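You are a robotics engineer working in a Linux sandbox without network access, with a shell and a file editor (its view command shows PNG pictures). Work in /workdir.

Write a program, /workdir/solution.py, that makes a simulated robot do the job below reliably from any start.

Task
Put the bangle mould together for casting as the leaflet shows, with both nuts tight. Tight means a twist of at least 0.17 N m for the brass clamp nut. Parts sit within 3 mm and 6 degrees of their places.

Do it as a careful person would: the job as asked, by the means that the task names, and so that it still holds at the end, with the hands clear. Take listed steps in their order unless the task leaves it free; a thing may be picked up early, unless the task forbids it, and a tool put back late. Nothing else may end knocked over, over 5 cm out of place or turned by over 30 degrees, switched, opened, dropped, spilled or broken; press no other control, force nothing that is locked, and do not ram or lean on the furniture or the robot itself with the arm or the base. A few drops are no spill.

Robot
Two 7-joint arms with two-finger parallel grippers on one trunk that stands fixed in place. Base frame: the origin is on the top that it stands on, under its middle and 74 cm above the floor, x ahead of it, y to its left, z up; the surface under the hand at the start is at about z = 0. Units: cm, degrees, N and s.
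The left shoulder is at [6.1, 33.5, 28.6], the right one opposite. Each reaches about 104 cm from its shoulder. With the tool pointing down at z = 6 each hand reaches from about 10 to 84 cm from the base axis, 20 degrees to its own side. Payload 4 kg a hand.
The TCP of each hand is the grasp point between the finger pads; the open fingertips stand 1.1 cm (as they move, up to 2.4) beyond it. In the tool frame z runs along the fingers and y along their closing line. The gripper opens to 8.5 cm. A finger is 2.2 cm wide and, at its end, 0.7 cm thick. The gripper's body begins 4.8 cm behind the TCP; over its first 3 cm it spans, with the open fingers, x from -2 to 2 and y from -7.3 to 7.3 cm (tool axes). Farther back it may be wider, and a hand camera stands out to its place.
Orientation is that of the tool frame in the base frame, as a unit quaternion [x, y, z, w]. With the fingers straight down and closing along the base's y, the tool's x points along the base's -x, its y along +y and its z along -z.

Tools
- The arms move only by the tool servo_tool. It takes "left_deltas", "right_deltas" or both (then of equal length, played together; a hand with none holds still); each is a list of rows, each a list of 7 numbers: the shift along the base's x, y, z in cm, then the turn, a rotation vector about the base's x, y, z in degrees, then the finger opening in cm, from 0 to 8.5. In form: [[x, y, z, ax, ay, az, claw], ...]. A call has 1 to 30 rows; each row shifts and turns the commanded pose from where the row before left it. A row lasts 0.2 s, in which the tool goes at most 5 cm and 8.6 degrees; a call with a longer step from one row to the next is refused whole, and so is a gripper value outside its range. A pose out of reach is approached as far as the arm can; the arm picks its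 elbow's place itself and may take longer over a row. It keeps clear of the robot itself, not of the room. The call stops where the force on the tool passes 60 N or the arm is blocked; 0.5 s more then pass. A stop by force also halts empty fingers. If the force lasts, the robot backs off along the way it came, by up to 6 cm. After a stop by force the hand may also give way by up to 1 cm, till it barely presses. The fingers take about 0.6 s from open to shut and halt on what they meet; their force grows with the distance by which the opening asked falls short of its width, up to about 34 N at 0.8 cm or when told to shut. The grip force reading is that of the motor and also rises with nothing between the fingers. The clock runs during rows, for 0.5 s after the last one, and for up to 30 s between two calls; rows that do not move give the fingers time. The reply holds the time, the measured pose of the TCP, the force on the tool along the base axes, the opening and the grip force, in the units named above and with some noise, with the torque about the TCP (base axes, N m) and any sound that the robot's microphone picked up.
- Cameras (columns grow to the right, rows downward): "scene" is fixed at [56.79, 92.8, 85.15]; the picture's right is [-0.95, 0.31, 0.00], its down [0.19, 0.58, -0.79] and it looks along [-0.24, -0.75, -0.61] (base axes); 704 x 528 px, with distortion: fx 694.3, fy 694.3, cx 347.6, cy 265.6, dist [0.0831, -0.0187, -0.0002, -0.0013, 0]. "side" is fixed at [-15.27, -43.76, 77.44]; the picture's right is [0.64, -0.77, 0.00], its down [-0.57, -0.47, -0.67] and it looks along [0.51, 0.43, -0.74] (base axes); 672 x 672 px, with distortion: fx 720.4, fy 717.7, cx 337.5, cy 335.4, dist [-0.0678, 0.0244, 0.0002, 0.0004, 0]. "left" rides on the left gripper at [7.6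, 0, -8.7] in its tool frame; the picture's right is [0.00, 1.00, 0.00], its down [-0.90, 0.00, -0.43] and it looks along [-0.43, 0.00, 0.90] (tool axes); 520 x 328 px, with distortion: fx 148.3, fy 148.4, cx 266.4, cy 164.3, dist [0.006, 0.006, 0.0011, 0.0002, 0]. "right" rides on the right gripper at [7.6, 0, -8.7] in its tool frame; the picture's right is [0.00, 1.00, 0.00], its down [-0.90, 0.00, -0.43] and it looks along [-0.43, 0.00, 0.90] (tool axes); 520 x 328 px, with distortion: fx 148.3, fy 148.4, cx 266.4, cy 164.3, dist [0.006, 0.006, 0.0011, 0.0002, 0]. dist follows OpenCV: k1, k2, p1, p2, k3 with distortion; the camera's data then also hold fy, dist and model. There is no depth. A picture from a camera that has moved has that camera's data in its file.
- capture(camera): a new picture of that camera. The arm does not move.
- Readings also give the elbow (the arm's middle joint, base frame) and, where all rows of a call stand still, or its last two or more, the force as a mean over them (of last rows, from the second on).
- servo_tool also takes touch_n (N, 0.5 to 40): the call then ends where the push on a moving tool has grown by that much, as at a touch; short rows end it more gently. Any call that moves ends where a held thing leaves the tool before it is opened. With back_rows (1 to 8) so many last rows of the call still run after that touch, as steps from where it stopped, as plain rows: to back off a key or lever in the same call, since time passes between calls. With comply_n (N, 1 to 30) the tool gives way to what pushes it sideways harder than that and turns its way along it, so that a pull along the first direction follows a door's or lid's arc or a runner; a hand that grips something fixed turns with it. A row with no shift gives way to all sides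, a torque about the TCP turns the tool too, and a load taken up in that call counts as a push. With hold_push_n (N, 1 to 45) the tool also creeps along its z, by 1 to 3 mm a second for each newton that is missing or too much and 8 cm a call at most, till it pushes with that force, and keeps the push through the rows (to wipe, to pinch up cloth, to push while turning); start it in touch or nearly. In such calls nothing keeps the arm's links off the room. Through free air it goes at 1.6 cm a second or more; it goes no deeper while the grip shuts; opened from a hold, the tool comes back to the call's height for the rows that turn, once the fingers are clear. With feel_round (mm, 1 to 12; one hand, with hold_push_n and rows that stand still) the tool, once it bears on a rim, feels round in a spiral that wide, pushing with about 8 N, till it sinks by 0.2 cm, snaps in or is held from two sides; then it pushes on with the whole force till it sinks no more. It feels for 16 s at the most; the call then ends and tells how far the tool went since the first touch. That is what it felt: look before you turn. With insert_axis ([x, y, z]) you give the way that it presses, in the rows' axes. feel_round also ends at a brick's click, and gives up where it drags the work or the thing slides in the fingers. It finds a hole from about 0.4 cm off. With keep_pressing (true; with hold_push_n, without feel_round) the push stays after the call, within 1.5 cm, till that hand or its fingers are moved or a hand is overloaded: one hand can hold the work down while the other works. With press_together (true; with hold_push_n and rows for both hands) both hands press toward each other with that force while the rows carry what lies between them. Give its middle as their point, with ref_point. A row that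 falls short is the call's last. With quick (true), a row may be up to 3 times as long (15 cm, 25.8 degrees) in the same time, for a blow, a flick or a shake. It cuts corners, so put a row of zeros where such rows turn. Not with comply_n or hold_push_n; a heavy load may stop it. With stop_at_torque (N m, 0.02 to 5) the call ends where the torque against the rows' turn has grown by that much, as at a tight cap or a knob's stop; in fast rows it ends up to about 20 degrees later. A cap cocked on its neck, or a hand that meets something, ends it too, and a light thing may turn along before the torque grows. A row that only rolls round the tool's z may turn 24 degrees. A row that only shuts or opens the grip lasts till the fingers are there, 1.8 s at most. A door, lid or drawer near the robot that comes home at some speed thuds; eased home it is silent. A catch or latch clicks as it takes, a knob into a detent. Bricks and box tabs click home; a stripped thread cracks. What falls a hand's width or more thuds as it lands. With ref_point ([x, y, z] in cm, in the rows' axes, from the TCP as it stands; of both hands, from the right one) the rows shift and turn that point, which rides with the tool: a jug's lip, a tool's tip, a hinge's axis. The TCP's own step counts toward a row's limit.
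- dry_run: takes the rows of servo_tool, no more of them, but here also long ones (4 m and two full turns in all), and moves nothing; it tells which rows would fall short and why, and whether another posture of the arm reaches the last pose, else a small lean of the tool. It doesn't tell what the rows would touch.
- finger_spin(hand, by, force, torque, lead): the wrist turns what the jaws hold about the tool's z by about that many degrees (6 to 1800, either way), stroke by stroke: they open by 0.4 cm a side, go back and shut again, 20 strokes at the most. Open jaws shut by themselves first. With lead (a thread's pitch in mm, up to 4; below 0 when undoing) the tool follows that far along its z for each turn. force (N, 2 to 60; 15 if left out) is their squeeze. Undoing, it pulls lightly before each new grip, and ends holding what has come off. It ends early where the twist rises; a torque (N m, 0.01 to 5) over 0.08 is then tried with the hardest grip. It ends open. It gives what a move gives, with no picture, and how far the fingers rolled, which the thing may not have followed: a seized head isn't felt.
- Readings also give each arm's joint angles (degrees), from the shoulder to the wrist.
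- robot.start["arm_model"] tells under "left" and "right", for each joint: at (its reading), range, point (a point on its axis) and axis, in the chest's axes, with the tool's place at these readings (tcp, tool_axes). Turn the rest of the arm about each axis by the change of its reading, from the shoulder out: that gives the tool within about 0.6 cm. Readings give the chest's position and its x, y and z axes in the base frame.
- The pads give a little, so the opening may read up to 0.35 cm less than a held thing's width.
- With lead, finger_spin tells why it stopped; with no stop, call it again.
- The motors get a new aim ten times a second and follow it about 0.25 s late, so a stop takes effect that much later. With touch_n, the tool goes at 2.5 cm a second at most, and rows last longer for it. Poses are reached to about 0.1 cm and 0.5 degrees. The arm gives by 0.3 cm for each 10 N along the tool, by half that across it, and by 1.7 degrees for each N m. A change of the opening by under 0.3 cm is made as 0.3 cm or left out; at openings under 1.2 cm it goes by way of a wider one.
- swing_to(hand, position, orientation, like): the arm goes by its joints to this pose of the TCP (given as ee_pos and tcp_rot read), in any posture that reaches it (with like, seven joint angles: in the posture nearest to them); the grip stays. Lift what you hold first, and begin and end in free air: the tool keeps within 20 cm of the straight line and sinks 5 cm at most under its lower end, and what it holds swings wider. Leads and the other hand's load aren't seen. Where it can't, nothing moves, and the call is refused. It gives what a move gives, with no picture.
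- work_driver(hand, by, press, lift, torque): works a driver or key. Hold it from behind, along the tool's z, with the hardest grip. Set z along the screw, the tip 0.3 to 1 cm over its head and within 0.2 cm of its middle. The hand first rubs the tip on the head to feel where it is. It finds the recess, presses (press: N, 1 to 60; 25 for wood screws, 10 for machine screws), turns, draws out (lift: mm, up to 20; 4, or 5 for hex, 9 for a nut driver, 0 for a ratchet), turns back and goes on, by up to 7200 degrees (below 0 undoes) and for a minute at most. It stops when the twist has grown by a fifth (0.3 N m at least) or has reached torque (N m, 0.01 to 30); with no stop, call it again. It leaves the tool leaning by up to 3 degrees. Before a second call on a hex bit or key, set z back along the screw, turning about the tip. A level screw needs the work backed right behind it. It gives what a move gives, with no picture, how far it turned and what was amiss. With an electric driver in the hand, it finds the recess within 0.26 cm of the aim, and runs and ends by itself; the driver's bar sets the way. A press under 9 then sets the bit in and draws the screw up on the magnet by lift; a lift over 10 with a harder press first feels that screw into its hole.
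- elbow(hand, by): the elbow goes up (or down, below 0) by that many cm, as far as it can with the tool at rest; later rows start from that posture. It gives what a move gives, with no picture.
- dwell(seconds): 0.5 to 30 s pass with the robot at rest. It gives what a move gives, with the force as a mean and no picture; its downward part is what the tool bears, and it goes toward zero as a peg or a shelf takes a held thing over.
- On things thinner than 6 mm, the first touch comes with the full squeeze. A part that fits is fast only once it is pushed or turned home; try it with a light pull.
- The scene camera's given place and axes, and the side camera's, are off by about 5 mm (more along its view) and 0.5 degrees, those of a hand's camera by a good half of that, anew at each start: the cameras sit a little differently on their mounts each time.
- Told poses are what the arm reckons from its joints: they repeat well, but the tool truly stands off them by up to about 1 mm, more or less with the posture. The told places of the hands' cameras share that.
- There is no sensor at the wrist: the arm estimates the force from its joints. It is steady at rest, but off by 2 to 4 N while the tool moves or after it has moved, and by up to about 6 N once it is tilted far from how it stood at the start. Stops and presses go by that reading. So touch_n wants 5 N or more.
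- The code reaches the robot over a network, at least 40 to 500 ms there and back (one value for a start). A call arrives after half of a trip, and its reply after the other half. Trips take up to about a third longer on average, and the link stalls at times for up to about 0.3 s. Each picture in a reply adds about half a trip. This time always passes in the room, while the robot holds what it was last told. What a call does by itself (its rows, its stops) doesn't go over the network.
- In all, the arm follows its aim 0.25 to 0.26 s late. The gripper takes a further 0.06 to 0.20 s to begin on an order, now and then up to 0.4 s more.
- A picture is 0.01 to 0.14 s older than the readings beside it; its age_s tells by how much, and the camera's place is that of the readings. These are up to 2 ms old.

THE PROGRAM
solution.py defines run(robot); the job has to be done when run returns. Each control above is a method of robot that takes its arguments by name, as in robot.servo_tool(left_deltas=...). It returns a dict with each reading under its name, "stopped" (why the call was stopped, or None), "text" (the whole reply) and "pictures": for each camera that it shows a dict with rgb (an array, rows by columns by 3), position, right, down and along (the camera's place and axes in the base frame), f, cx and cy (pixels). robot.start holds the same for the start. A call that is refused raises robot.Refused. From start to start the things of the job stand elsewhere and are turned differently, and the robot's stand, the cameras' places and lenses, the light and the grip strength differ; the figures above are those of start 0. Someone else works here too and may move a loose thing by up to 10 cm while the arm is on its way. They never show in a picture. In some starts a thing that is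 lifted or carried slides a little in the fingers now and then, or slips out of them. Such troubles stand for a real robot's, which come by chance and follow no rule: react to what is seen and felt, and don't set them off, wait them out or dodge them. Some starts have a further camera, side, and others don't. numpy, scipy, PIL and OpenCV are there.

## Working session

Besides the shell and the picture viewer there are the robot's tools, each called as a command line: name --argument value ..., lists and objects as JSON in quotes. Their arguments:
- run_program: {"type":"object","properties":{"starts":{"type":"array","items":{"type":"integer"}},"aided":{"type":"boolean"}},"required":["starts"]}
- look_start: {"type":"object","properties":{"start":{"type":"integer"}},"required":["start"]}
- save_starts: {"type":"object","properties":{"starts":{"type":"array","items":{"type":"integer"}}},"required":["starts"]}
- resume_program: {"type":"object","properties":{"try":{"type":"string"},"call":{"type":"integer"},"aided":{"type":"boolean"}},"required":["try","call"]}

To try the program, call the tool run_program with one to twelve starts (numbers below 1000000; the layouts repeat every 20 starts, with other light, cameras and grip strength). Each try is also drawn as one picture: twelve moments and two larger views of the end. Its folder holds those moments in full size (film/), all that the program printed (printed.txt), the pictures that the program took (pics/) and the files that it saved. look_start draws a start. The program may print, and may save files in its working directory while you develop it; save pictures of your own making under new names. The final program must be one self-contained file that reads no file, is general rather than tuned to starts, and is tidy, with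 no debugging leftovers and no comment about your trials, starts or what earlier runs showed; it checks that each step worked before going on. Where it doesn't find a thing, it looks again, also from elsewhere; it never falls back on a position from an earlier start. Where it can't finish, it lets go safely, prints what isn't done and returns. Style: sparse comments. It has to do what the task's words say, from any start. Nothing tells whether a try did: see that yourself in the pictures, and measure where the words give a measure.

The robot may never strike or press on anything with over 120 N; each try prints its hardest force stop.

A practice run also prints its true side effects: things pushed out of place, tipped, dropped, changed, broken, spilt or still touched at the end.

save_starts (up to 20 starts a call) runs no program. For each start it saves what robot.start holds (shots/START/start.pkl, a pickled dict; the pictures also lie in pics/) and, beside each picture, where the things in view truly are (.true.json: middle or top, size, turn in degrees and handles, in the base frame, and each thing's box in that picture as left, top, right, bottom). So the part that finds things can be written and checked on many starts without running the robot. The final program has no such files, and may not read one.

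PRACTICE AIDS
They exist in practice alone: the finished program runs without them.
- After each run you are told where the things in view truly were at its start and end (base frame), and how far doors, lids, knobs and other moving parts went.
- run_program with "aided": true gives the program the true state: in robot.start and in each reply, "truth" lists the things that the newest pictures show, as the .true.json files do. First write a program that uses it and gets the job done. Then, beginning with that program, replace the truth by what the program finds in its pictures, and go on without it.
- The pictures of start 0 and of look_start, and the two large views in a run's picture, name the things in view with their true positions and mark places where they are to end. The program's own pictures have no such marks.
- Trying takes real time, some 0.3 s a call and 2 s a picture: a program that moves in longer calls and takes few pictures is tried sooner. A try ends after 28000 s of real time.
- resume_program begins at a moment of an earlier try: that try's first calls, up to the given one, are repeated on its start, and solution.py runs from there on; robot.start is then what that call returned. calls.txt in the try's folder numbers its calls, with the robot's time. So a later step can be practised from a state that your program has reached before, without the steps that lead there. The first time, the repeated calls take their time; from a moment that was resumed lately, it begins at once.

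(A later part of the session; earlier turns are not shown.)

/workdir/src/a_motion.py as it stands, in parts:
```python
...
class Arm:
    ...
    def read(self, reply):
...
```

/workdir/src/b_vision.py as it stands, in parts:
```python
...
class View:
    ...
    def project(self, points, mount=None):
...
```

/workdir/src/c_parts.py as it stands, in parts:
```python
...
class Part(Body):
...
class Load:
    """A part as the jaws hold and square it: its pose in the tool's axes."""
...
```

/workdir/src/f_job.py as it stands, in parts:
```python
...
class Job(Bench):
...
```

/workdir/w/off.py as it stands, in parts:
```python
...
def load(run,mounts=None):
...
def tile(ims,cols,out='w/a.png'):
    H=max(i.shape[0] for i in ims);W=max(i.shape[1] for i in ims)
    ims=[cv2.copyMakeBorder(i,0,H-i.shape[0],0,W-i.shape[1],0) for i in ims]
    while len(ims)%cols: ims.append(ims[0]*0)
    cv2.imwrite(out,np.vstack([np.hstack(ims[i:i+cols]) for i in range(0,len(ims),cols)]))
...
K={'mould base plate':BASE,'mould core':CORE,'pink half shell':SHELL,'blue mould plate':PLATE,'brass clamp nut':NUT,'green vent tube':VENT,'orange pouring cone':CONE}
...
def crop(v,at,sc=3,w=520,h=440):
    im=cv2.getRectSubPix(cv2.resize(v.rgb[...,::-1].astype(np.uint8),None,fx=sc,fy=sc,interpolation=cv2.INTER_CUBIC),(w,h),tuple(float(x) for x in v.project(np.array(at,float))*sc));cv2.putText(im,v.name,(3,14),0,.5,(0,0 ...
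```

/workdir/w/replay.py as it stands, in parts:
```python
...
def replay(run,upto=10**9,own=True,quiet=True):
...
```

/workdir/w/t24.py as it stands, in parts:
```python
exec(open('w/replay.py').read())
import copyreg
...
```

```bash
cd /workdir && cat w/p.sh w/n.sh; w/p.sh 019_start49 "PICK half" 230 | sed 's/head pan.*\]//' | awk '/#6[0-9] /{f=1} f' | sed -n 20,125p | cut -c1-230
```

```text
#!/bin/bash
# usage: p.sh run [from-pattern] [width]
sed -n "/${2:-PICK}/,\$p" runs/$1*/debug.txt | grep -v "capture" | sed -e 's/ T \[[^]]*\]//' -e "s/{'position[^}]*}//" -e 's/servo_tool //' -e 's/ J \[[^]]*\]//' -e 's/(.* hand): the force on the tool changed.*/TOUCH/' | cut -c1-${3:-200}
#!/bin/bash
# notes only
awk '/^  #/{n=$1; if ($2!="capture") t=$2; next}{print n, t, $0}' runs/$1*/debug.txt | sed 's/  */ /g' | grep -a "${2:-.}" | cut -c1-${3:-190}
   track base [-0.02  0.02  0.  ] 0.01 m0.91 s0.74
PLACE half shell [ 31.65  13.98   5.8  442.22   5.16] [ 40.51  29.2    0.   126.7    9.54  27.22  48.67]
  #88 182.5 l  [31.63, 14.07, 9.06] F [1.3, -0.5, 2.4] w 2.21 22.5
   in hand [-0.01  0.    0.  ] -0.0 0.72  [0.72 0.72]
  #90 183.7 l  [31.65, 14.05, 9.09] F [1.3, -0.5, 2.4] w 2.21 22.4
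  #91 187.8 l {'touch_n': 7} [31.61, 14.02, 5.85] F [0.9, -1.7, -0.2] w 2.21 21.7
   lowered 0 0.0 [0. 0. 0.] 0.0
  #92 189.2 l  [31.61, 14.02, 5.85] F [0.7, -1.3, 0.6] w 2.99 0.0
  #93 190.4 l  [31.6, 14.01, 7.75] F [1.7, 0.1, 1.5] w 2.99 0.1
  #94 192.0 l  [31.6, 14.01, 7.75] F [1.8, 0.1, 1.6] w 1.31 0.2
  #95 195.3 l {'touch_n': 7} [31.67, 14.02, 5.65] F [1.7, -0.4, 0.7] w 1.31 0.1 stopped in row 14 TOUCH
   pressed 0.4499775945213713 0.4499775945213713
  #96 197.1 l  [31.65, 14.01, 10.16] F [-0.2, -0.8, 0.7] w 1.31 0.1
   route 1.3 z11
  #97 198.6 swing_to l  [26.85, 21.65, 10.86] F [0.6, -0.8, 0.2] w 1.31 0.0
  #99 200.3 l  [22.73, 15.2, 10.83] F [1.6, -1.3, -0.9] w 8.51 0.1
  #101 202.1 l  [31.68, 14.04, 10.73] F [0.5, -0.8, 1.0] w 8.51 0.1
   track base [0.01 0.01 0.  ] 0.05 m0.89 s0.68
   shell [ 0.04 -0.03  1.2 ] -0.20 m0.86
   locate half shell [30.21 14.27  2.15] t0 y-8.0 r0.90 m0.89 c0.85; [30.21 14.27  2.15] t0 y-8.0 r0.90 m0.89 c0.85;
PICK half shell left [ 29.19  37.57   3.76 175.97   5.  ] [ -9.91  28.81   0.   140.25   4.43  15.83   9.63] 
   route 1.3 z11
  #103 207.2 swing_to l  [28.57, 28.59, 10.61] F [0.7, -1.2, 0.0] w 8.51 0.1
  #105 208.9 l  [29.14, 37.6, 10.57] F [-0.3, -0.8, 0.7] w 8.51 0.0
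   locate half shell [29.13 38.97  1.43] t0 y-94.3 r0.99 m0.96 c0.93; [29.13 38.97  1.43] t0 y-94.3 r0.99 m0.96 c0.93;
  #107 211.2 l  [29.13, 37.55, 10.57] F [0.8, 0.1, 0.8] w 3.36 0.0
  #108 212.2 l  [29.13, 37.55, 10.57] F [0.8, 0.0, 0.8] w 3.36 0.1
  #109 215.3 l {'touch_n': 7} [29.07, 37.5, 4.79] F [1.7, -0.4, -0.1] w 3.36 0.0
  #110 216.9 l {'touch_n': 7} [29.13, 37.48, 3.83] F [1.8, -0.8, 0.5] w 3.36 0.1
  #111 218.3 l  [29.13, 37.48, 3.83] F [2.0, -0.9, 0.8] w 2.21 21.9
   in hand [-0.02 -0.    0.04] 0.0 0.93  [0.93 0.93]
  #113 219.9 l  [29.19, 37.55, 6.3] F [1.4, -0.8, -0.5] w 2.21 21.8
   in hand [ 0. -0.  0.] -0.0 0.88  [0.88 0.88]
   route 0.9 z11
  #115 221.6 l  [29.06, 37.53, 9.93] F [1.2, 0.2, 1.1] w 2.21 21.7
  #116 224.6 swing_to l  [29.03, 21.21, 11.32] F [0.2, -0.3, 0.5] w 2.21 21.1
   in hand [-0.03 -0.    0.02] 0.0 0.85  [0.85 0.84]
  #118 226.3 l  [31.19, 13.94, 11.28] F [0.4, 0.1, 1.2] w 2.21 22.0
   in hand [-0.02 -0.    0.01] 0.0 0.85  [0.85 0.84]
  #120 228.1 l  [22.35, 15.23, 11.3] F [0.6, -0.3, 0.8] w 2.21 21.9
   in hand [-0.02 -0.    0.02] 0.0 0.81  [0.81 0.8 ]
   track base [0. 0. 0.] 0.07 m0.90 s0.59
   shell [ 0.03 -0.02  1.2 ] -0.04 m0.83
PLACE half shell [22.31 15.2   5.83 82.03  5.05] [ 51.85  24.41   0.   139.75  10.88  19.66  35.75]
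  #122 229.7 l  [22.32, 15.19, 9.14] F [1.4, -1.1, 0.9] w 2.21 21.7
   in hand [-0.02 -0.    0.01] 0.0 0.83  [0.83 0.82]
  #124 230.8 l  [22.33, 15.18, 9.16] F [1.3, -1.0, 0.9] w 2.21 22.1
  #125 235.0 l {'touch_n': 7} [22.32, 15.21, 6.06] F [0.3, -0.3, 4.6] w 2.21 22.0
   lowered 0 0.0 [0. 0. 0.] 0.0
  #126 236.8 l  [22.3, 15.21, 6.04] F [0.8, -0.8, 0.5] w 3.04 0.2
  #127 238.0 l  [22.36, 15.17, 7.79] F [-1.2, -1.2, 0.8] w 3.04 0.0
  #128 239.3 l  [22.31, 15.19, 7.76] F [-0.4, -1.8, 1.1] w 1.31 0.0
  #129 241.2 l {'touch_n': 7} [22.32, 15.16, 7.06] F [0.1, -1.5, 0.6] w 1.31 0.1 stopped in row 7 TOUCH
   pressed 1.8300725547902692 1.8300725547902692
  #130 243.2 l  [22.31, 15.18, 11.63] F [0.3, -0.5, 0.2] w 1.31 0.0
   route 1.3 z11
  #131 245.0 swing_to l  [28.96, 21.25, 10.86] F [2.2, -1.9, 0.4] w 1.31 0.1
  #133 246.7 l  [31.21, 13.9, 10.85] F [1.4, 0.1, 1.1] w 8.51 0.0
  #135 248.4 l  [22.27, 15.21, 10.8] F [2.2, -1.2, 1.0] w 8.51 0.0
   track base [ 0. -0.  0.] -0.20 m0.83 s0.48
   shell [-0.17  0.04  1.2 ] 1.10 m0.27
   shell [ 0.02 -0.03  1.2 ] -0.60 m0.82
   locate half shell [23.73 15.14  3.52] t7 y172.8 r0.84 m0.88 c0.92; [23.73 15.14  3.52] t7 y172.8 r0.84 m0.88 c0.92;
TROUBLE the half shell did not stay in its place
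PICK half shell left [ 22.24  15.33   5.75 442.82   5.  ] [ 51.7   24.48   0.   140.04  10.85  19.31  35.12] RELAY
   route 1.3 z11
  #137 254.1 swing_to l  [28.83, 21.51, 10.72] F [0.5, -0.6, 1.3] w 8.51 0.0
  #139 255.8 l  [31.15, 14.22, 10.74] F [1.9, -0.6, 0.6] w 8.51 0.1
  #141 257.5 l  [22.24, 15.34, 10.77] F [1.4, -0.8, 0.0] w 8.51 0.1
   locate half shell [23.73 15.15  3.49] t7 y172.9 r0.91 m0.88 c0.92; [23.74 15.15  3.49] t7 y172.8 r0.85 m0.89 c0.92;
  #143 260.4 l  [22.26, 15.34, 10.76] F [1.6, -0.8, 0.0] w 3.4 0.0
  #144 261.3 l  [22.26, 15.34, 10.76] F [1.5, -0.8, -0.1] w 3.4 0.0
  #145 263.9 l {'touch_n': 7} [22.24, 15.32, 6.71] F [1.2, -1.1, 1.0] w 3.4 0.0
  #146 265.7 l {'touch_n': 7} [22.2, 15.35, 5.69] F [1.7, -1.9, 1.0] w 3.4 0.1
  #147 267.3 l  [22.28, 15.34, 5.69] F [4.5, -1.0, 2.3] w 2.28 22.5
  #148 268.6 l  [22.2, 15.36, 8.2] F [-0.3, -0.9, 0.8] w 2.28 21.8
   in hand [-0.15 -0.    0.03] 0.0 0.42  [0.42 0.42 0.24 0.28 0.49 0.31]
   route 1.2 z14
  #150 272.8 l  [22.25, 15.38, 14.02] F [0.4, -0.2, 0.8] w 2.28 21.8
  #151 275.0 swing_to l  [27.96, 28.0, 14.04] F [0.3, -1.1, 0.0] w 2.28 22.0
  #152 276.4 l  [27.87, 28.03, 6.32] F [0.6, -1.3, -1.0] w 2.28 21.8
  #153 279.1 l {'touch_n': 7} [27.93, 28.05, 3.79] F [0.4, -0.1, 0.3] w 2.28 21.4 stopped in row 11 TOUCH
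  #154 280.5 l  [27.93, 28.05, 3.79] F [0.7, -0.1, 1.1] w 3.04 0.0
  #155 282.3 l  [27.92, 28.02, 8.37] F [1.4, 0.1, -0.4] w 3.04 0.1
TROUBLE the half shell lies awkwardly
PICK half shell left [ 27.92  28.06   3.91 149.85  10.  ] [ 15.76  29.82   0.   137.84   6.58  22.17   8.08] 
   route 1.3 z11
  #156 284.0 l  [27.93, 28.02, 10.03] F [2.0, -0.2, -0.2] w 8.51 0.0
  #157 285.6 swing_to l  [24.86, 36.51, 10.7] F [1.9, -1.4, 0.3] w 8.51 0.1
  #159 287.9 l  [23.35, 20.27, 10.68] F [0.1, -0.2, 0.5] w 8.51 0.0
  #161 289.6 l  [27.96, 28.13, 10.68] F [0.1, -1.8, -0.2] w 8.51 0.1
   locate half shell [28.45 29.38  1.47] t0 y-118.1 r0.95 m0.92 c0.94; [28.45 29.38  1.47] t0 y-118.1 r0.95 m0.92 c0.94;
  #163 292.0 l  [27.94, 28.11, 10.68] F [0.4, -1.3, 1.6] w 3.45 0.1
  #164 293.0 l  [27.94, 28.11, 10.69] F [0.3, -1.5, 1.6] w 3.45 0.0
  #165 296.1 l {'touch_n': 7} [27.93, 28.09, 4.89] F [2.2, -0.6, 2.1] w 3.45 0.0
  #166 297.9 l {'touch_n': 7} [27.93, 28.09, 3.88] F [0.6, -0.5, -0.3] w 3.45 0.0
  #167 299.3 l  [27.92, 28.09, 3.88] F [0.5, -0.6, -0.1] w 2.23 20.8
   in hand [-0.06 -0.    0.03] -0.0 0.90  [0.9 0.9]
  #169 300.9 l  [27.91, 28.09, 6.41] F [0.1, -0.4, 0.6] w 2.23 20.7
   in hand [ 0.   -0.   -0.01] -0.0 0.84  [0.84 0.84]
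   route 1.3 z11
  #171 302.2 l  [27.91, 28.08, 9.99] F [0.7, -0.1, 0.2] w 2.23 21.0
  #172 305.1 swing_to l  [29.05, 21.13, 11.41] F [-0.1, 0.1, -0.1] w 2.23 20.9
   in hand [-0.02 -0.   -0.  ] -0.0 0.81  [0.81 0.81]
  #174 306.8 l  [31.16, 13.87, 11.37] F [1.4, 0.4, -0.5] w 2.23 20.5
   in hand [-0.02 -0.    0.  ] -0.0 0.77  [0.77 0.8 ]
```

```bash
cd /workdir && w/n.sh 019_start45 "locate nut\|locate vent\|locate pour\|route" 330 | sed -n '1,8p;40,70p'; echo; w/n.sh 019_start51 "locate vent\|PICK vent\|route\|in hand" 330 | tail -60 | head -45
```

```text
#4 17.9 route 1.3 z22
#6 21.7 route 1.3 z22
#8 24.0 route 1.3 z25
#10 27.1 route 1.3 z22
#12 31.2 route 1.3 z22
#14 33.6 route 1.3 z25
#16 36.7 route 1.3 z9
#18 46.8 route 1.3 z9
#254 459.2 route 1.3 z14
#267 477.9 route 1.3 z14
#273 483.4 locate nut [27.51 11.44 5.94] t0 y57.5 r0.43 m0.64 c0.38; [27.51 11.44 5.94] t0 y-0.0 r0.43 m0.64 c0.38;
#273 483.4 route 1.3 z25

#250 499.6 in hand [-0.01 -0. 0. ] 0.0 0.87 [0.87 0.88]
#252 501.9 in hand [-0. 0. 0.01] 0.0 0.88 [0.88 0.89]
#254 504.4 in hand [-0.01 0. 0.02] 0.0 0.89 [0.89 0.89]
#256 506.8 in hand [-0.01 0. 0.02] 0.0 0.85 [0.85 0.86]
#260 514.7 route 1.3 z14
#266 521.4 route 1.3 z10
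#278 548.1 in hand [-0.14 -0. 0.34] -0.0 0.90 [0.9 0.9]
#280 550.3 in hand [-0.01 -0. 0. ] 0.0 0.91 [0.91 0.91]
#280 550.3 route 1.2 z14
#286 568.7 PICK vent tube right [ 20.37 -28.46 2.66 -99.03 30. ] [ 49.42 39.83 0. 141.9 33.2 28.55 -1.9 ] RELAY
#286 568.7 route 1.3 z10
#293 579.8 locate vent tube [ 20.18 -28.7 0.46] t90 y84.5 r0.60 m0.60 c0.80; [ 20.19 -28.33 0.42] t90 y-95.8 r0.55 m0.53 c0.84;
#293 579.8 PICK vent tube right [ 20.39 -26.5 2.56 84.48 -45. ] [ 41.2 53.57 -25. 128.43 41.04 56.99 159.41] 
#293 579.8 route 1.3 z10
#299 597.5 locate vent tube [ 20.32 -27.94 0.7 ] t90 y-96.4 r0.79 m0.76 c0.85; [ 20.34 -28.07 1.21] t90 y88.1 r0.58 m0.62 c0.71;
#299 597.5 PICK vent tube right [ 20.29 -28.26 2.84 -96.35 40. ] [ 55.8 45.65 0. 135.33 28.4 39.14 -0.73] RELAY
#299 597.5 route 1.3 z10
#307 617.9 locate vent tube [ 20.22 -28.13 0.43] t90 y-97.1 r0.62 m0.59 c0.87; [ 20.22 -28.13 0.43] t90 y-97.1 r0.62 m0.58 c0.87;
#314 631.4 in hand [-0.19 -0. -0.01] -0.0 0.97 [0.97 0.86]
#314 631.4 route 1.3 z22 -2.7 z9
#316 647.7 route -2.7 z9
#316 647.7 route 1.3 z22 -2.7 z9
#317 654.0 route -2.7 z9
#317 654.0 route 1.3 z22 -2.7 z9
#318 660.7 route -2.7 z9
#318 660.7 route 1.3 z22 -2.7 z9
#319 667.0 route -2.7 z9
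#319 667.0 route 1.3 z22 -2.7 z9
#320 672.9 route -2.7 z9
#320 672.9 route 1.3 z22 -2.7 z9
#321 679.2 route -2.7 z9
#321 679.2 route 1.3 z22 -2.7 z9
#322 685.6 route -2.7 z9
#322 685.6 route 1.3 z22 -2.7 z9
#323 692.1 route -2.7 z9
#323 692.1 route 1.3 z22 -2.7 z9
#324 698.6 route -2.7 z9
#324 698.6 route 1.3 z22 -2.7 z9
#325 706.5 route -2.7 z9
#325 706.5 route 1.3 z22 -2.7 z9
#326 713.3 route -2.7 z9
#326 713.3 route 1.3 z22 -2.7 z9
#327 720.4 route -2.7 z9
#327 720.4 route 1.3 z22 -2.7 z9
#328 729.2 route -2.7 z9
```

```bash
cd /workdir && w/p.sh 019_start54 "PICK pour" 250 | sed 's/head pan.*\]//' | cut -c1-250 | head -150; w/n.sh 019_start49 "locate nut" 300
```

```text
PICK pouring cone right [ 43.16 -32.93   2.75 -24.76   0.  ] [ -0.1   36.05   0.   120.68  -0.02  23.27 155.36] RELAY
   route 1.3 z9
  #294 528.5 swing_to r  [46.92, -24.75, 8.98] F [-0.5, -0.7, 0.5] w 8.51 0.0
  #295 529.7 r  [46.88, -24.74, 7.74] F [0.1, -1.4, 1.1] w 8.51 0.0
  #297 531.6 r  [40.09, -24.45, 7.78] F [1.0, -2.2, -0.2] w 8.51 0.1
  #299 534.1 r  [43.22, -32.99, 7.73] F [0.2, -0.4, -0.3] w 8.51 0.1
   locate pouring cone [ 42.11 -32.43   1.12] t76 y-24.5 r0.86 m0.80 c0.91; [ 42.08 -31.79   2.15] t7 y0.1 r0.21 m0.38 c0.57;
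  #301 536.9 r  [43.2, -32.97, 7.73] F [0.1, -0.3, 0.2] w 4.25 0.0
  #302 538.0 r  [43.2, -32.96, 7.73] F [0.2, -0.4, 0.2] w 4.25 0.0
  #303 540.7 r {'touch_n': 7} [43.18, -32.95, 3.66] F [0.8, -2.3, 1.6] w 4.25 0.0
  #304 542.3 r {'touch_n': 7} [43.2, -32.9, 3.4] F [0.8, -1.2, 0.6] w 4.25 0.0 stopped in row 4 TOUCH
  #305 543.4 r  [43.2, -32.9, 3.51] F [0.4, -2.4, -0.2] w 4.25 0.2
  #306 545.0 r  [43.21, -32.89, 3.56] F [1.2, -1.7, 1.1] w 3.04 38.4
  #307 546.5 r  [43.23, -32.96, 5.96] F [-1.4, -0.2, -1.5] w 3.04 38.0
   in hand [ 0.09 -0.    0.01] 0.0 0.68  [0.68 0.7  0.68 0.68 0.66 0.69]
   route -0.5 z9
  #309 563.6 r  [43.22, -32.93, 8.98] F [0.1, -2.3, -1.8] w 3.04 38.3
  #310 565.5 swing_to r  [46.32, -26.44, 8.95] F [0.3, -2.3, 0.8] w 2.03 0.1 stopped (right hand): the held thing left the tool; the commanded pose is now the measured one
TROUBLE the right arm: stopped (right hand): the held thing left the tool; the commanded pose is now the measured one
   route 1.3 z25
  #311 566.7 r  [46.28, -26.65, 10.04] F [1.4, 0.3, -1.3] w 2.03 0.0
  #312 574.8 swing_to r  [27.98, -33.99, 24.99] F [1.0, -1.6, -0.5] w 2.03 0.0
   route 1.3 z22
  #313 578.7 swing_to l  [26.0, 3.96, 22.03] F [1.2, 1.9, -0.9] w 8.48 0.0
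   route 1.3 z22
  #315 581.2 swing_to l  [26.01, 19.06, 21.98] F [-2.3, 0.1, -0.8] w 8.48 0.1
   route 1.3 z25
  #317 584.5 swing_to l  [27.99, 33.99, 25.03] F [-0.8, -0.9, -2.3] w 8.48 0.0
   route 1.3 z22
  #319 588.8 swing_to r  [26.0, -4.01, 22.0] F [1.6, -1.3, 0.6] w 2.03 0.1
   route 1.3 z22
  #321 591.2 swing_to r  [26.06, -19.04, 22.05] F [0.3, -0.3, 0.7] w 2.03 0.1
   route 1.3 z25
  #323 594.5 swing_to r  [28.04, -34.01, 25.02] F [-0.3, -1.2, -0.7] w 2.03 0.0
   track plate [ 0.05 -0.03  0.  ] 0.08 m0.75 s0.70
   locate pouring cone [ 42.78 -28.25   1.79] t76 y-48.6 r0.81 m0.76 c0.89; [ 42.74 -28.51   2.43] t76 y100.0 r0.28 m0.33 c0.70;
PICK pouring cone left [ 43.5  -29.07   3.45 131.42  -5.  ] [ 59.14  70.3    0.    35.33   0.97  69.46 -10.86] 
   route 1.3 z10
  #325 605.6 swing_to l  [43.27, -20.08, 9.93] F [-0.4, 0.8, -0.1] w 8.48 0.1
  #326 606.8 l  [43.21, -20.03, 8.49] F [-1.9, 0.4, -2.3] w 8.48 0.0
  #328 608.9 l  [43.58, -29.09, 8.46] F [-0.9, 0.9, -0.7] w 8.48 0.1
   locate pouring cone [ 42.73 -28.23   1.78] t76 y-49.2 r0.84 m0.80 c0.89; [ 43.32 -29.01   2.39] t175 y127.6 r0.48 m0.55 c0.77;
  #330 612.4 l  [43.45, -29.04, 8.45] F [-0.1, 0.9, -2.4] w 4.19 0.0
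  #331 613.5 l  [43.45, -29.04, 8.45] F [-0.3, 1.0, -2.5] w 4.19 0.1
  #332 616.2 l {'touch_n': 7} [43.42, -29.05, 4.36] F [0.2, 1.4, -0.1] w 4.19 0.0
  #333 618.2 l {'touch_n': 7} [43.48, -29.02, 3.42] F [-0.7, 2.1, 3.4] w 4.25 0.1
  #334 619.8 l  [43.37, -29.19, 3.55] F [-1.8, 0.7, 4.1] w 3.04 38.6
  #335 621.3 l  [43.45, -29.1, 5.71] F [-1.8, 0.0, -2.1] w 3.04 37.7
   in hand [-0.24 -0.    0.14] -0.0 0.57  [0.57 0.6  0.39 0.41 0.52 0.55]
TROUBLE the left arm has no clear way
   route 0.0 z22 1.3 z10
  #337 643.8 l  [43.44, -29.05, 14.06] F [-1.5, 0.8, -1.4] w 3.04 38.3
  #338 648.4 swing_to l  [27.97, 5.04, 22.02] F [0.5, 0.0, -0.2] w 3.04 37.9
  #339 658.2 swing_to l  [39.85, -18.12, 10.04] F [-1.5, -0.8, -1.8] w 3.04 37.3
  #340 659.5 l  [39.8, -18.11, 6.02] F [-0.9, 0.5, -1.2] w 3.04 38.4
  #341 662.5 l {'touch_n': 7} [39.85, -18.19, 3.38] F [-0.1, 2.5, 2.9] w 3.04 37.2
  #342 664.0 l  [39.8, -18.15, 3.24] F [-0.3, 1.0, -0.9] w 3.89 0.1
  #343 666.0 l  [39.84, -18.12, 7.76] F [-1.6, -0.1, -1.6] w 3.89 0.1
PICK pouring cone right [ 39.85 -17.85   3.21  89.83 -45.  ] [  47.35   55.49    0.     94.83   30.73   69.14 -159.02] 
   route 1.3 z25
  #344 669.0 l  [39.76, -18.12, 10.04] F [-1.6, 0.5, -2.7] w 8.48 0.1
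  #345 677.0 swing_to l  [27.96, 34.0, 25.03] F [0.9, -1.5, -0.7] w 8.48 0.1
   route 1.3 z11
  #346 686.1 swing_to r  [34.13, -10.89, 11.34] F [-1.1, -0.3, 0.4] w 2.03 0.1
  #348 688.5 r  [45.66, -11.01, 11.32] F [-2.3, -0.5, -1.4] w 8.51 0.0
  #350 690.6 r  [39.8, -17.85, 11.31] F [-0.4, 0.7, -1.5] w 8.51 0.0
   locate pouring cone [ 39.88 -20.46   1.7 ] t76 y78.4 r0.92 m0.87 c0.91; [ 40.09 -19.06   2.9 ] t161 y-94.3 r0.59 m0.67 c0.77;
TROUBLE the pouring cone keeps moving
PICK pouring cone right [ 40.28 -18.5    3.43  78.44 -40.  ] [  41.44   53.79    0.     92.93   24.48   68.97 -159.27] 
   route 1.3 z11
  #352 696.5 swing_to r  [36.01, -10.55, 11.41] F [-0.9, -2.0, -0.1] w 8.51 0.1
  #354 698.5 r  [42.13, -9.73, 11.33] F [-1.1, 0.0, -1.3] w 8.51 0.0
  #356 700.6 r  [40.3, -18.53, 11.37] F [-0.9, 1.3, -0.7] w 8.51 0.0
   locate pouring cone [ 39.9  -20.49   1.72] t76 y78.3 r0.92 m0.86 c0.92; [ 40.11 -19.42   3.5 ] t171 y76.5 r0.54 m0.60 c0.80;
  #358 704.3 r  [40.29, -18.5, 11.34] F [-0.9, 1.1, -0.9] w 4.25 0.0
  #359 705.4 r  [40.29, -18.5, 11.34] F [-1.0, 1.2, -0.9] w 4.25 0.1
  #360 709.2 r {'touch_n': 7} [40.26, -18.51, 4.38] F [-1.4, -0.7, 0.8] w 4.25 0.1
  #361 711.1 r {'touch_n': 7} [40.26, -18.53, 3.23] F [-0.8, -0.7, 0.3] w 4.25 0.1
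  #362 712.9 r  [40.27, -18.53, 3.25] F [-0.7, -0.7, 0.5] w 3.01 36.0
  #363 714.4 r  [40.29, -18.54, 5.73] F [-0.8, -0.6, -1.8] w 3.01 35.8
   in hand [-0.05  0.   -0.  ] 0.0 0.91  [0.91 0.94]
   route 1.3 z13
  #365 716.4 r  [40.24, -18.5, 9.98] F [-0.2, -0.9, -1.5] w 3.01 35.7
  #366 718.9 swing_to r  [39.17, -16.84, 9.96] F [-0.5, -0.6, 0.3] w 2.03 0.0 stopped (right hand): the held thing left the tool; the commanded pose is now the measured one
TROUBLE the right arm: stopped (right hand): the held thing left the tool; the commanded pose is now the measured one
   route 1.3 z25
  #367 727.4 swing_to r  [27.99, -34.0, 24.97] F [0.8, -2.1, -0.3] w 2.03 0.1
   route 1.3 z22
  #368 731.3 swing_to l  [26.02, 3.97, 21.96] F [0.7, 2.7, -2.4] w 8.48 0.0
   route 1.3 z22
  #370 733.8 swing_to l  [26.01, 19.05, 22.02] F [0.0, -0.7, -0.8] w 8.48 0.0
   route 1.3 z25
  #372 737.1 swing_to l  [28.03, 34.03, 25.02] F [-0.6, -1.4, -0.8] w 8.48 0.1
   route 1.3 z22
  #374 741.4 swing_to r  [25.96, -3.96, 21.96] F [0.7, -2.3, -1.2] w 2.03 0.1
   route 1.3 z22
  #376 743.8 swing_to r  [25.97, -19.08, 21.98] F [-0.2, -0.6, 0.5] w 2.03 0.1
   route 1.3 z25
  #378 747.0 swing_to r  [27.96, -33.99, 24.97] F [1.0, -0.4, -0.4] w 2.03 0.1
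   track plate [-0.01 -0.01  0.  ] -0.06 m0.71 s0.70
   locate pouring cone [ 37.96 -13.36   1.67] t76 y122.1 r0.85 m0.80 c0.91; [ 37.38 -12.51   2.99] t180 y-4.8 r0.44 m0.45 c0.76;
PICK pouring cone right [ 37.03 -11.87   3.47 122.11 -30.  ] [  56.14   43.26    0.    113.66   40.91   44.2  -149.09] 
   route 1.3 z11
  #380 762.2 swing_to r  [28.47, -9.16, 11.53] F [-0.3, -3.4, -1.4] w 2.03 0.1
  #382 764.6 r  [38.28, -2.93, 11.49] F [-1.4, -1.1, -1.3] w 8.51 0.1
  #384 766.8 r  [37.03, -11.89, 11.55] F [-0.4, -0.9, -1.4] w 8.51 0.0
   locate pouring cone [ 37.95 -13.33   1.66] t76 y122.3 r0.98 m0.93 c0.91; [ 37.26 -12.26   2.88] t167 y-58.7 r0.41 m0.49 c0.77;
  #386 770.3 r  [37.03, -11.85, 11.53] F [-0.3, -0.9, -1.3] w 4.16 0.1
  #387 771.4 r  [37.03, -11.85, 11.53] F [-0.2, -0.8, -1.2] w 4.16 0.0
  #388 775.4 r {'touch_n': 7} [37.05, -11.84, 4.4] F [-0.6, -1.5, -0.6] w 4.16 0.1
  #389 777.4 r {'touch_n': 7} [37.02, -11.85, 3.28] F [-1.2, -1.1, -0.3] w 4.16 0.0
  #390 779.1 r  [37.02, -11.85, 3.29] F [-1.1, -1.0, -0.1] w 2.95 39.0
  #391 780.8 r  [37.03, -11.83, 5.78] F [0.5, -0.9, -2.4] w 2.95 39.2
   in hand [-0.21  0.    0.41] 0.0 0.90  [0.9  0.89]
   route 1.2 z14
  #393 783.0 r  [36.97, -11.88, 13.96] F [-0.1, -0.5, -1.5] w 2.95 38.7
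  #394 790.8 swing_to r  [30.19, -2.35, 14.01] F [-1.3, -0.4, -0.1] w 2.95 38.3
  #395 791.9 r  [30.21, -2.4, 13.29] F [-0.5, -0.3, 1.9] w 2.92 36.8
   in hand [ 0.12  0.   -0.43] -0.0 0.87 CHANGED [0.87 0.92]
  #397 794.4 r  [27.2, 8.82, 13.27] F [-0.8, 0.0, 0.9] w 2.92 36.8
   in hand [ 0.02  0.   -0.02] -0.0 0.85  [0.85 0.92]
  #399 796.6 r  [35.43, 5.05, 13.24] F [-2.9, -0.2, -0.5] w 2.92 37.3
   in hand [-0.    0.   -0.01] -0.0 0.83  [0.83 0.92]
   track plate [-0.01  0.    0.  ] 0.01 m0.68 s0.52
PLACE pouring cone [ 35.41   5.     7.78 195.    46.08] [ 40.54  68.92   0.    48.48 -18.75 104.94 -23.33]
  #401 799.0 r  [34.99, 4.89, 9.08] F [0.4, 0.5, 0.6] w 2.92 36.6
   in hand [-0.03 -0.    0.01] -0.0 0.77  [0.77 0.81]
  #403 800.6 r  [34.99, 4.9, 9.09] F [0.4, 0.6, 0.6] w 2.92 37.0
  #404 803.6 r {'touch_n': 7} [34.99, 4.93, 7.66] F [-1.4, -0.3, 1.7] w 2.92 36.7 stopped in row 11 TOUCH
   lowered 0 0.09 [0. 0. 0.] 0.0
  #405 805.3 r  [34.99, 4.93, 7.66] F [-1.3, -0.3, 1.2] w 3.83 0.1
  #406 807.2 r  [35.01, 4.91, 12.18] F [-1.0, 0.2, 0.0] w 3.83 0.0
   route 1.3 z13
  #407 809.3 swing_to r  [30.23, -2.32, 12.78] F [-0.2, 0.3, 0.6] w 3.83 0.1
  #409 811.6 r  [27.15, 8.83, 12.8] F [-0.2, -0.8, 0.7] w 8.51 0.0
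  #411 813.8 r  [35.39, 4.99, 12.73] F [-2.2, 0.4, 0.9] w 8.51 0.1
   track plate [-0.03  0.02  0.  ] -0.09 m0.64 s0.38
   locate pouring cone [33.8   4.62  5.63] t0 y-54.3 r0.50 m0.55 c0.70; [33.8   4.62  5.62] t0 y-0.0 r0.44 m0.55 c0.70;
   route 1.3 z25
  #413 820.4 swing_to r  [27.99, -33.98, 25.01] F [0.4, -0.5, -0.7] w 8.51 0.0
#33 95.0 locate nut [ 18.56 -24.05 1.54] t0 y-0.0 r0.77 m0.86 c0.63; [ 18.56 -24.06 1.54] t0 y-0.0 r0.77 m0.86 c0.63; [ 18.87 -17.01 2.06] t0 y0.0 r0.67 m0.77 c0.60;
#434 651.1 locate nut [ 18.79 -17.06 1.94] t0 y-0.0 r0.61 m0.70 c0.62; [ 18.79 -17.06 1.95] t0 y-0.0 r0.61 m0.70 c0.62;
#461 688.3 locate nut [31.69 13.98 6.08] t0 y-6.5 r0.30 m0.70 c0.00; [31.72 14.11 7.16] t0 y-6.5 r-0.05 m0.35 c0.00;
#475 713.4 locate nut [ 18.56 -24.05 1.53] t0 y-0.0 r0.81 m0.87 c0.68; [ 18.56 -24.05 1.52] t0 y-0.0 r0.80 m0.87 c0.68; [31.72 13.93 6.02] t0 y-0.0 r0.44 m0.67 c0.35;
#481 725.8 locate nut [ 18.46 -24.09 1.41] t0 y-0.0 r0.78 m0.82 c0.71; [ 18.46 -24.09 2.44] t0 y-0.0 r0.16 m0.33 c0.46;
#508 758.2 locate nut [21.92 15.08 6.05] t0 y-6.4 r0.55 m0.76 c0.38; [21.93 15.08 6.07] t0 y-0.0 r0.54 m0.75 c0.38;
```

```bash
cd /workdir && w/n.sh 019_start45 "locate nut" 400; cat > w/t29.py <<'EOF'
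exec(open('w/off.py').read())
a,V,log=load('019_start45');ks=sorted(V)
ims=[crop(V[k],(16.3,-5.8,1.8),4,400,330) for k in ks[:6] if abs(V[k].project(np.array([16.3,-5.8,1.8]))-[260,164]).max()<260]
a,V,log=load('019_start49');ims+=[crop(V[k],(31.8,14,6),4,400,330) for k in sorted(V) if 455<k<462]
a,V,log=load('019_start51');ims+=[crop(V[k],(20.3,-28,.6),4,400,330) for k in sorted(V) if 286<k<308]
tile(ims,4)
EOF
python w/t29.py
```

```text
#33 99.4 locate nut [ 30.85 -28.49 1.4 ] t0 y0.0 r0.57 m0.74 c0.47; [ 30.85 -28.49 1.39] t0 y0.0 r0.57 m0.74 c0.47; [15.96 -5.87 1.82] t90 y-105.9 r0.40 m0.54 c0.52;
#246 447.1 locate nut [ 30.9 -28.49 1.46] t0 y0.0 r0.62 m0.68 c0.67; [ 30.91 -28.48 1.48] t0 y0.0 r0.62 m0.68 c0.67;
#273 483.4 locate nut [27.51 11.44 5.94] t0 y57.5 r0.43 m0.64 c0.38; [27.51 11.44 5.94] t0 y-0.0 r0.43 m0.64 c0.38;
```

View /workdir/w/a.png

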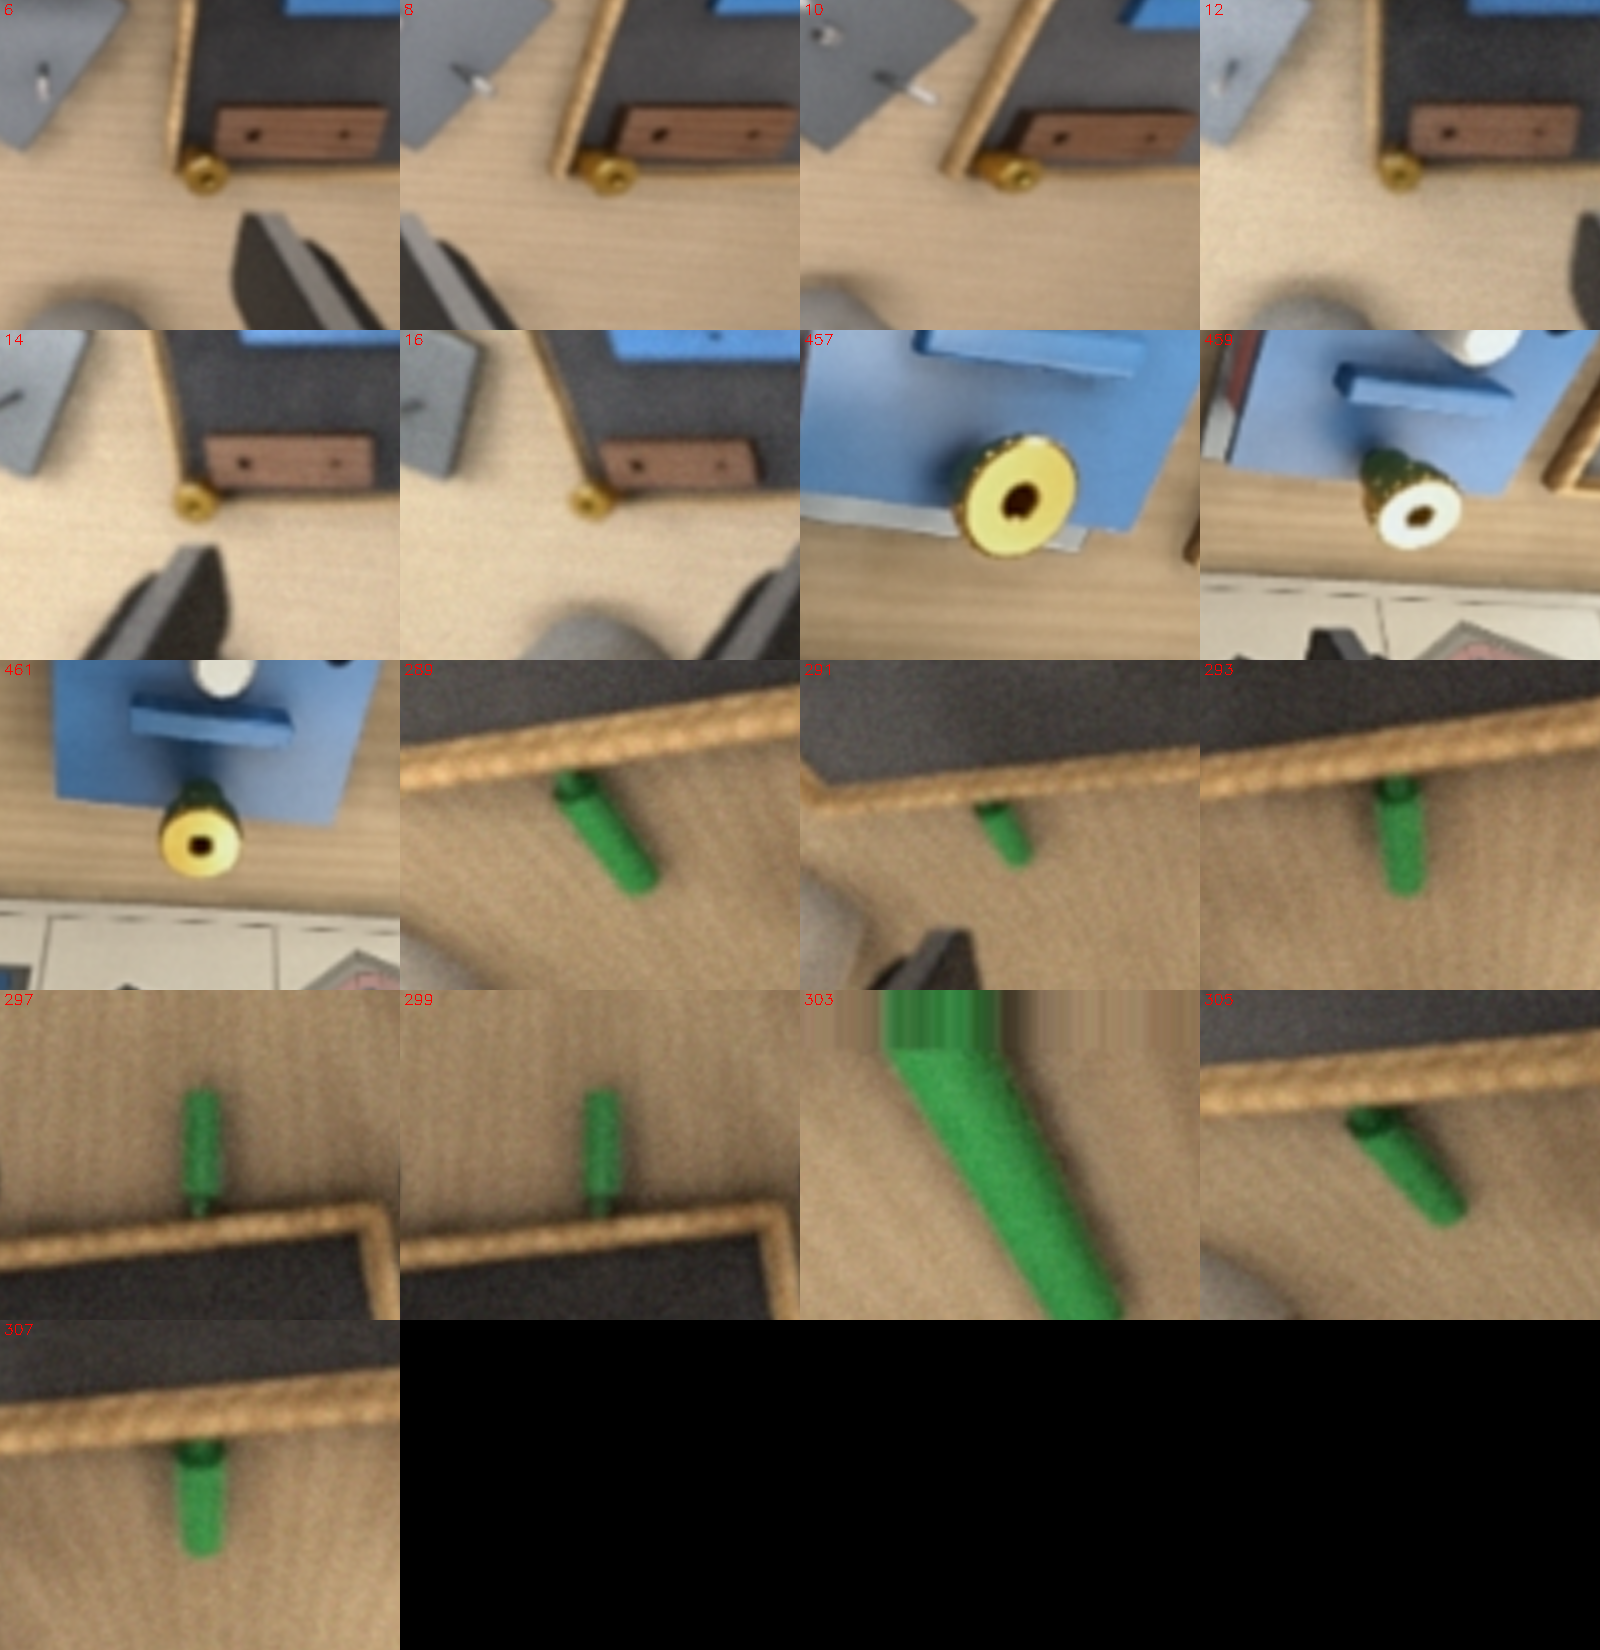

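```bash
cd /workdir && cat > w/grab.py <<'EOF'
# grab.py RUN CALL : save the job's state after that call, by replaying the run with its own code
import sys;exec(open('w/replay.py').read())
run,upto=sys.argv[1],int(sys.argv[2]);g,job=replay(run,upto)
S=dict(start=job.robot.start,front=job.front,sides=job.sides,vacated=job.vacated,
 parts=[(p.kind.name,p.p,p.R,p.fitted,p.shifted) for p in job.parts],
 arms=[dict({k:v for k,v in vars(a).items() if k not in('robot','load')},load=a.load and dict({k:v for k,v in vars(a.load).items() if k not in('part','kind')},i=job.parts.index(a.load.part))) for a in job.arms])
os.makedirs('w/st',exist_ok=True);pickle.dump(S,open(f'w/st/{run}_{upto}.pkl','wb'))
EOF
cat > w/st.py <<'EOF'
exec(open('w/off.py').read())
def note(*a): pass
KN={k.name:k for k in K.values()}
def state(name):
    s=pickle.load(open(f'w/st/{name}.pkl','rb'));job=Job(types.SimpleNamespace(start=s['start']))
    for n,p,R,f,sh in s['parts']:
        q=Part(KN[n],p,R);q.fitted,q.shifted=f,sh;job.parts.append(q)
    for a,d in zip(job.arms,s['arms']):
        L=d.pop('load');vars(a).update(d)
        if L: a.load=Load.__new__(Load);vars(a.load).update(L);a.load.part=job.parts[L['i']];a.load.kind=a.load.part.kind
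    job.front,job.sides,job.vacated=s['front'],s['sides'],s['vacated'];return job
EOF
(time python w/grab.py 019_start45 274) 2>&1 | grep -v '^$' | head -2 & (python w/grab.py 019_start51 315; python w/grab.py 019_start54 336) & wait; ls w/st
```

```text
stopped 316 Done('end')
stopped 274 Trouble('the left arm has no clear way')
real	1m50.140s
stopped 337 Done('end')
019_start45_274.pkl
019_start51_315.pkl
019_start54_336.pkl
```

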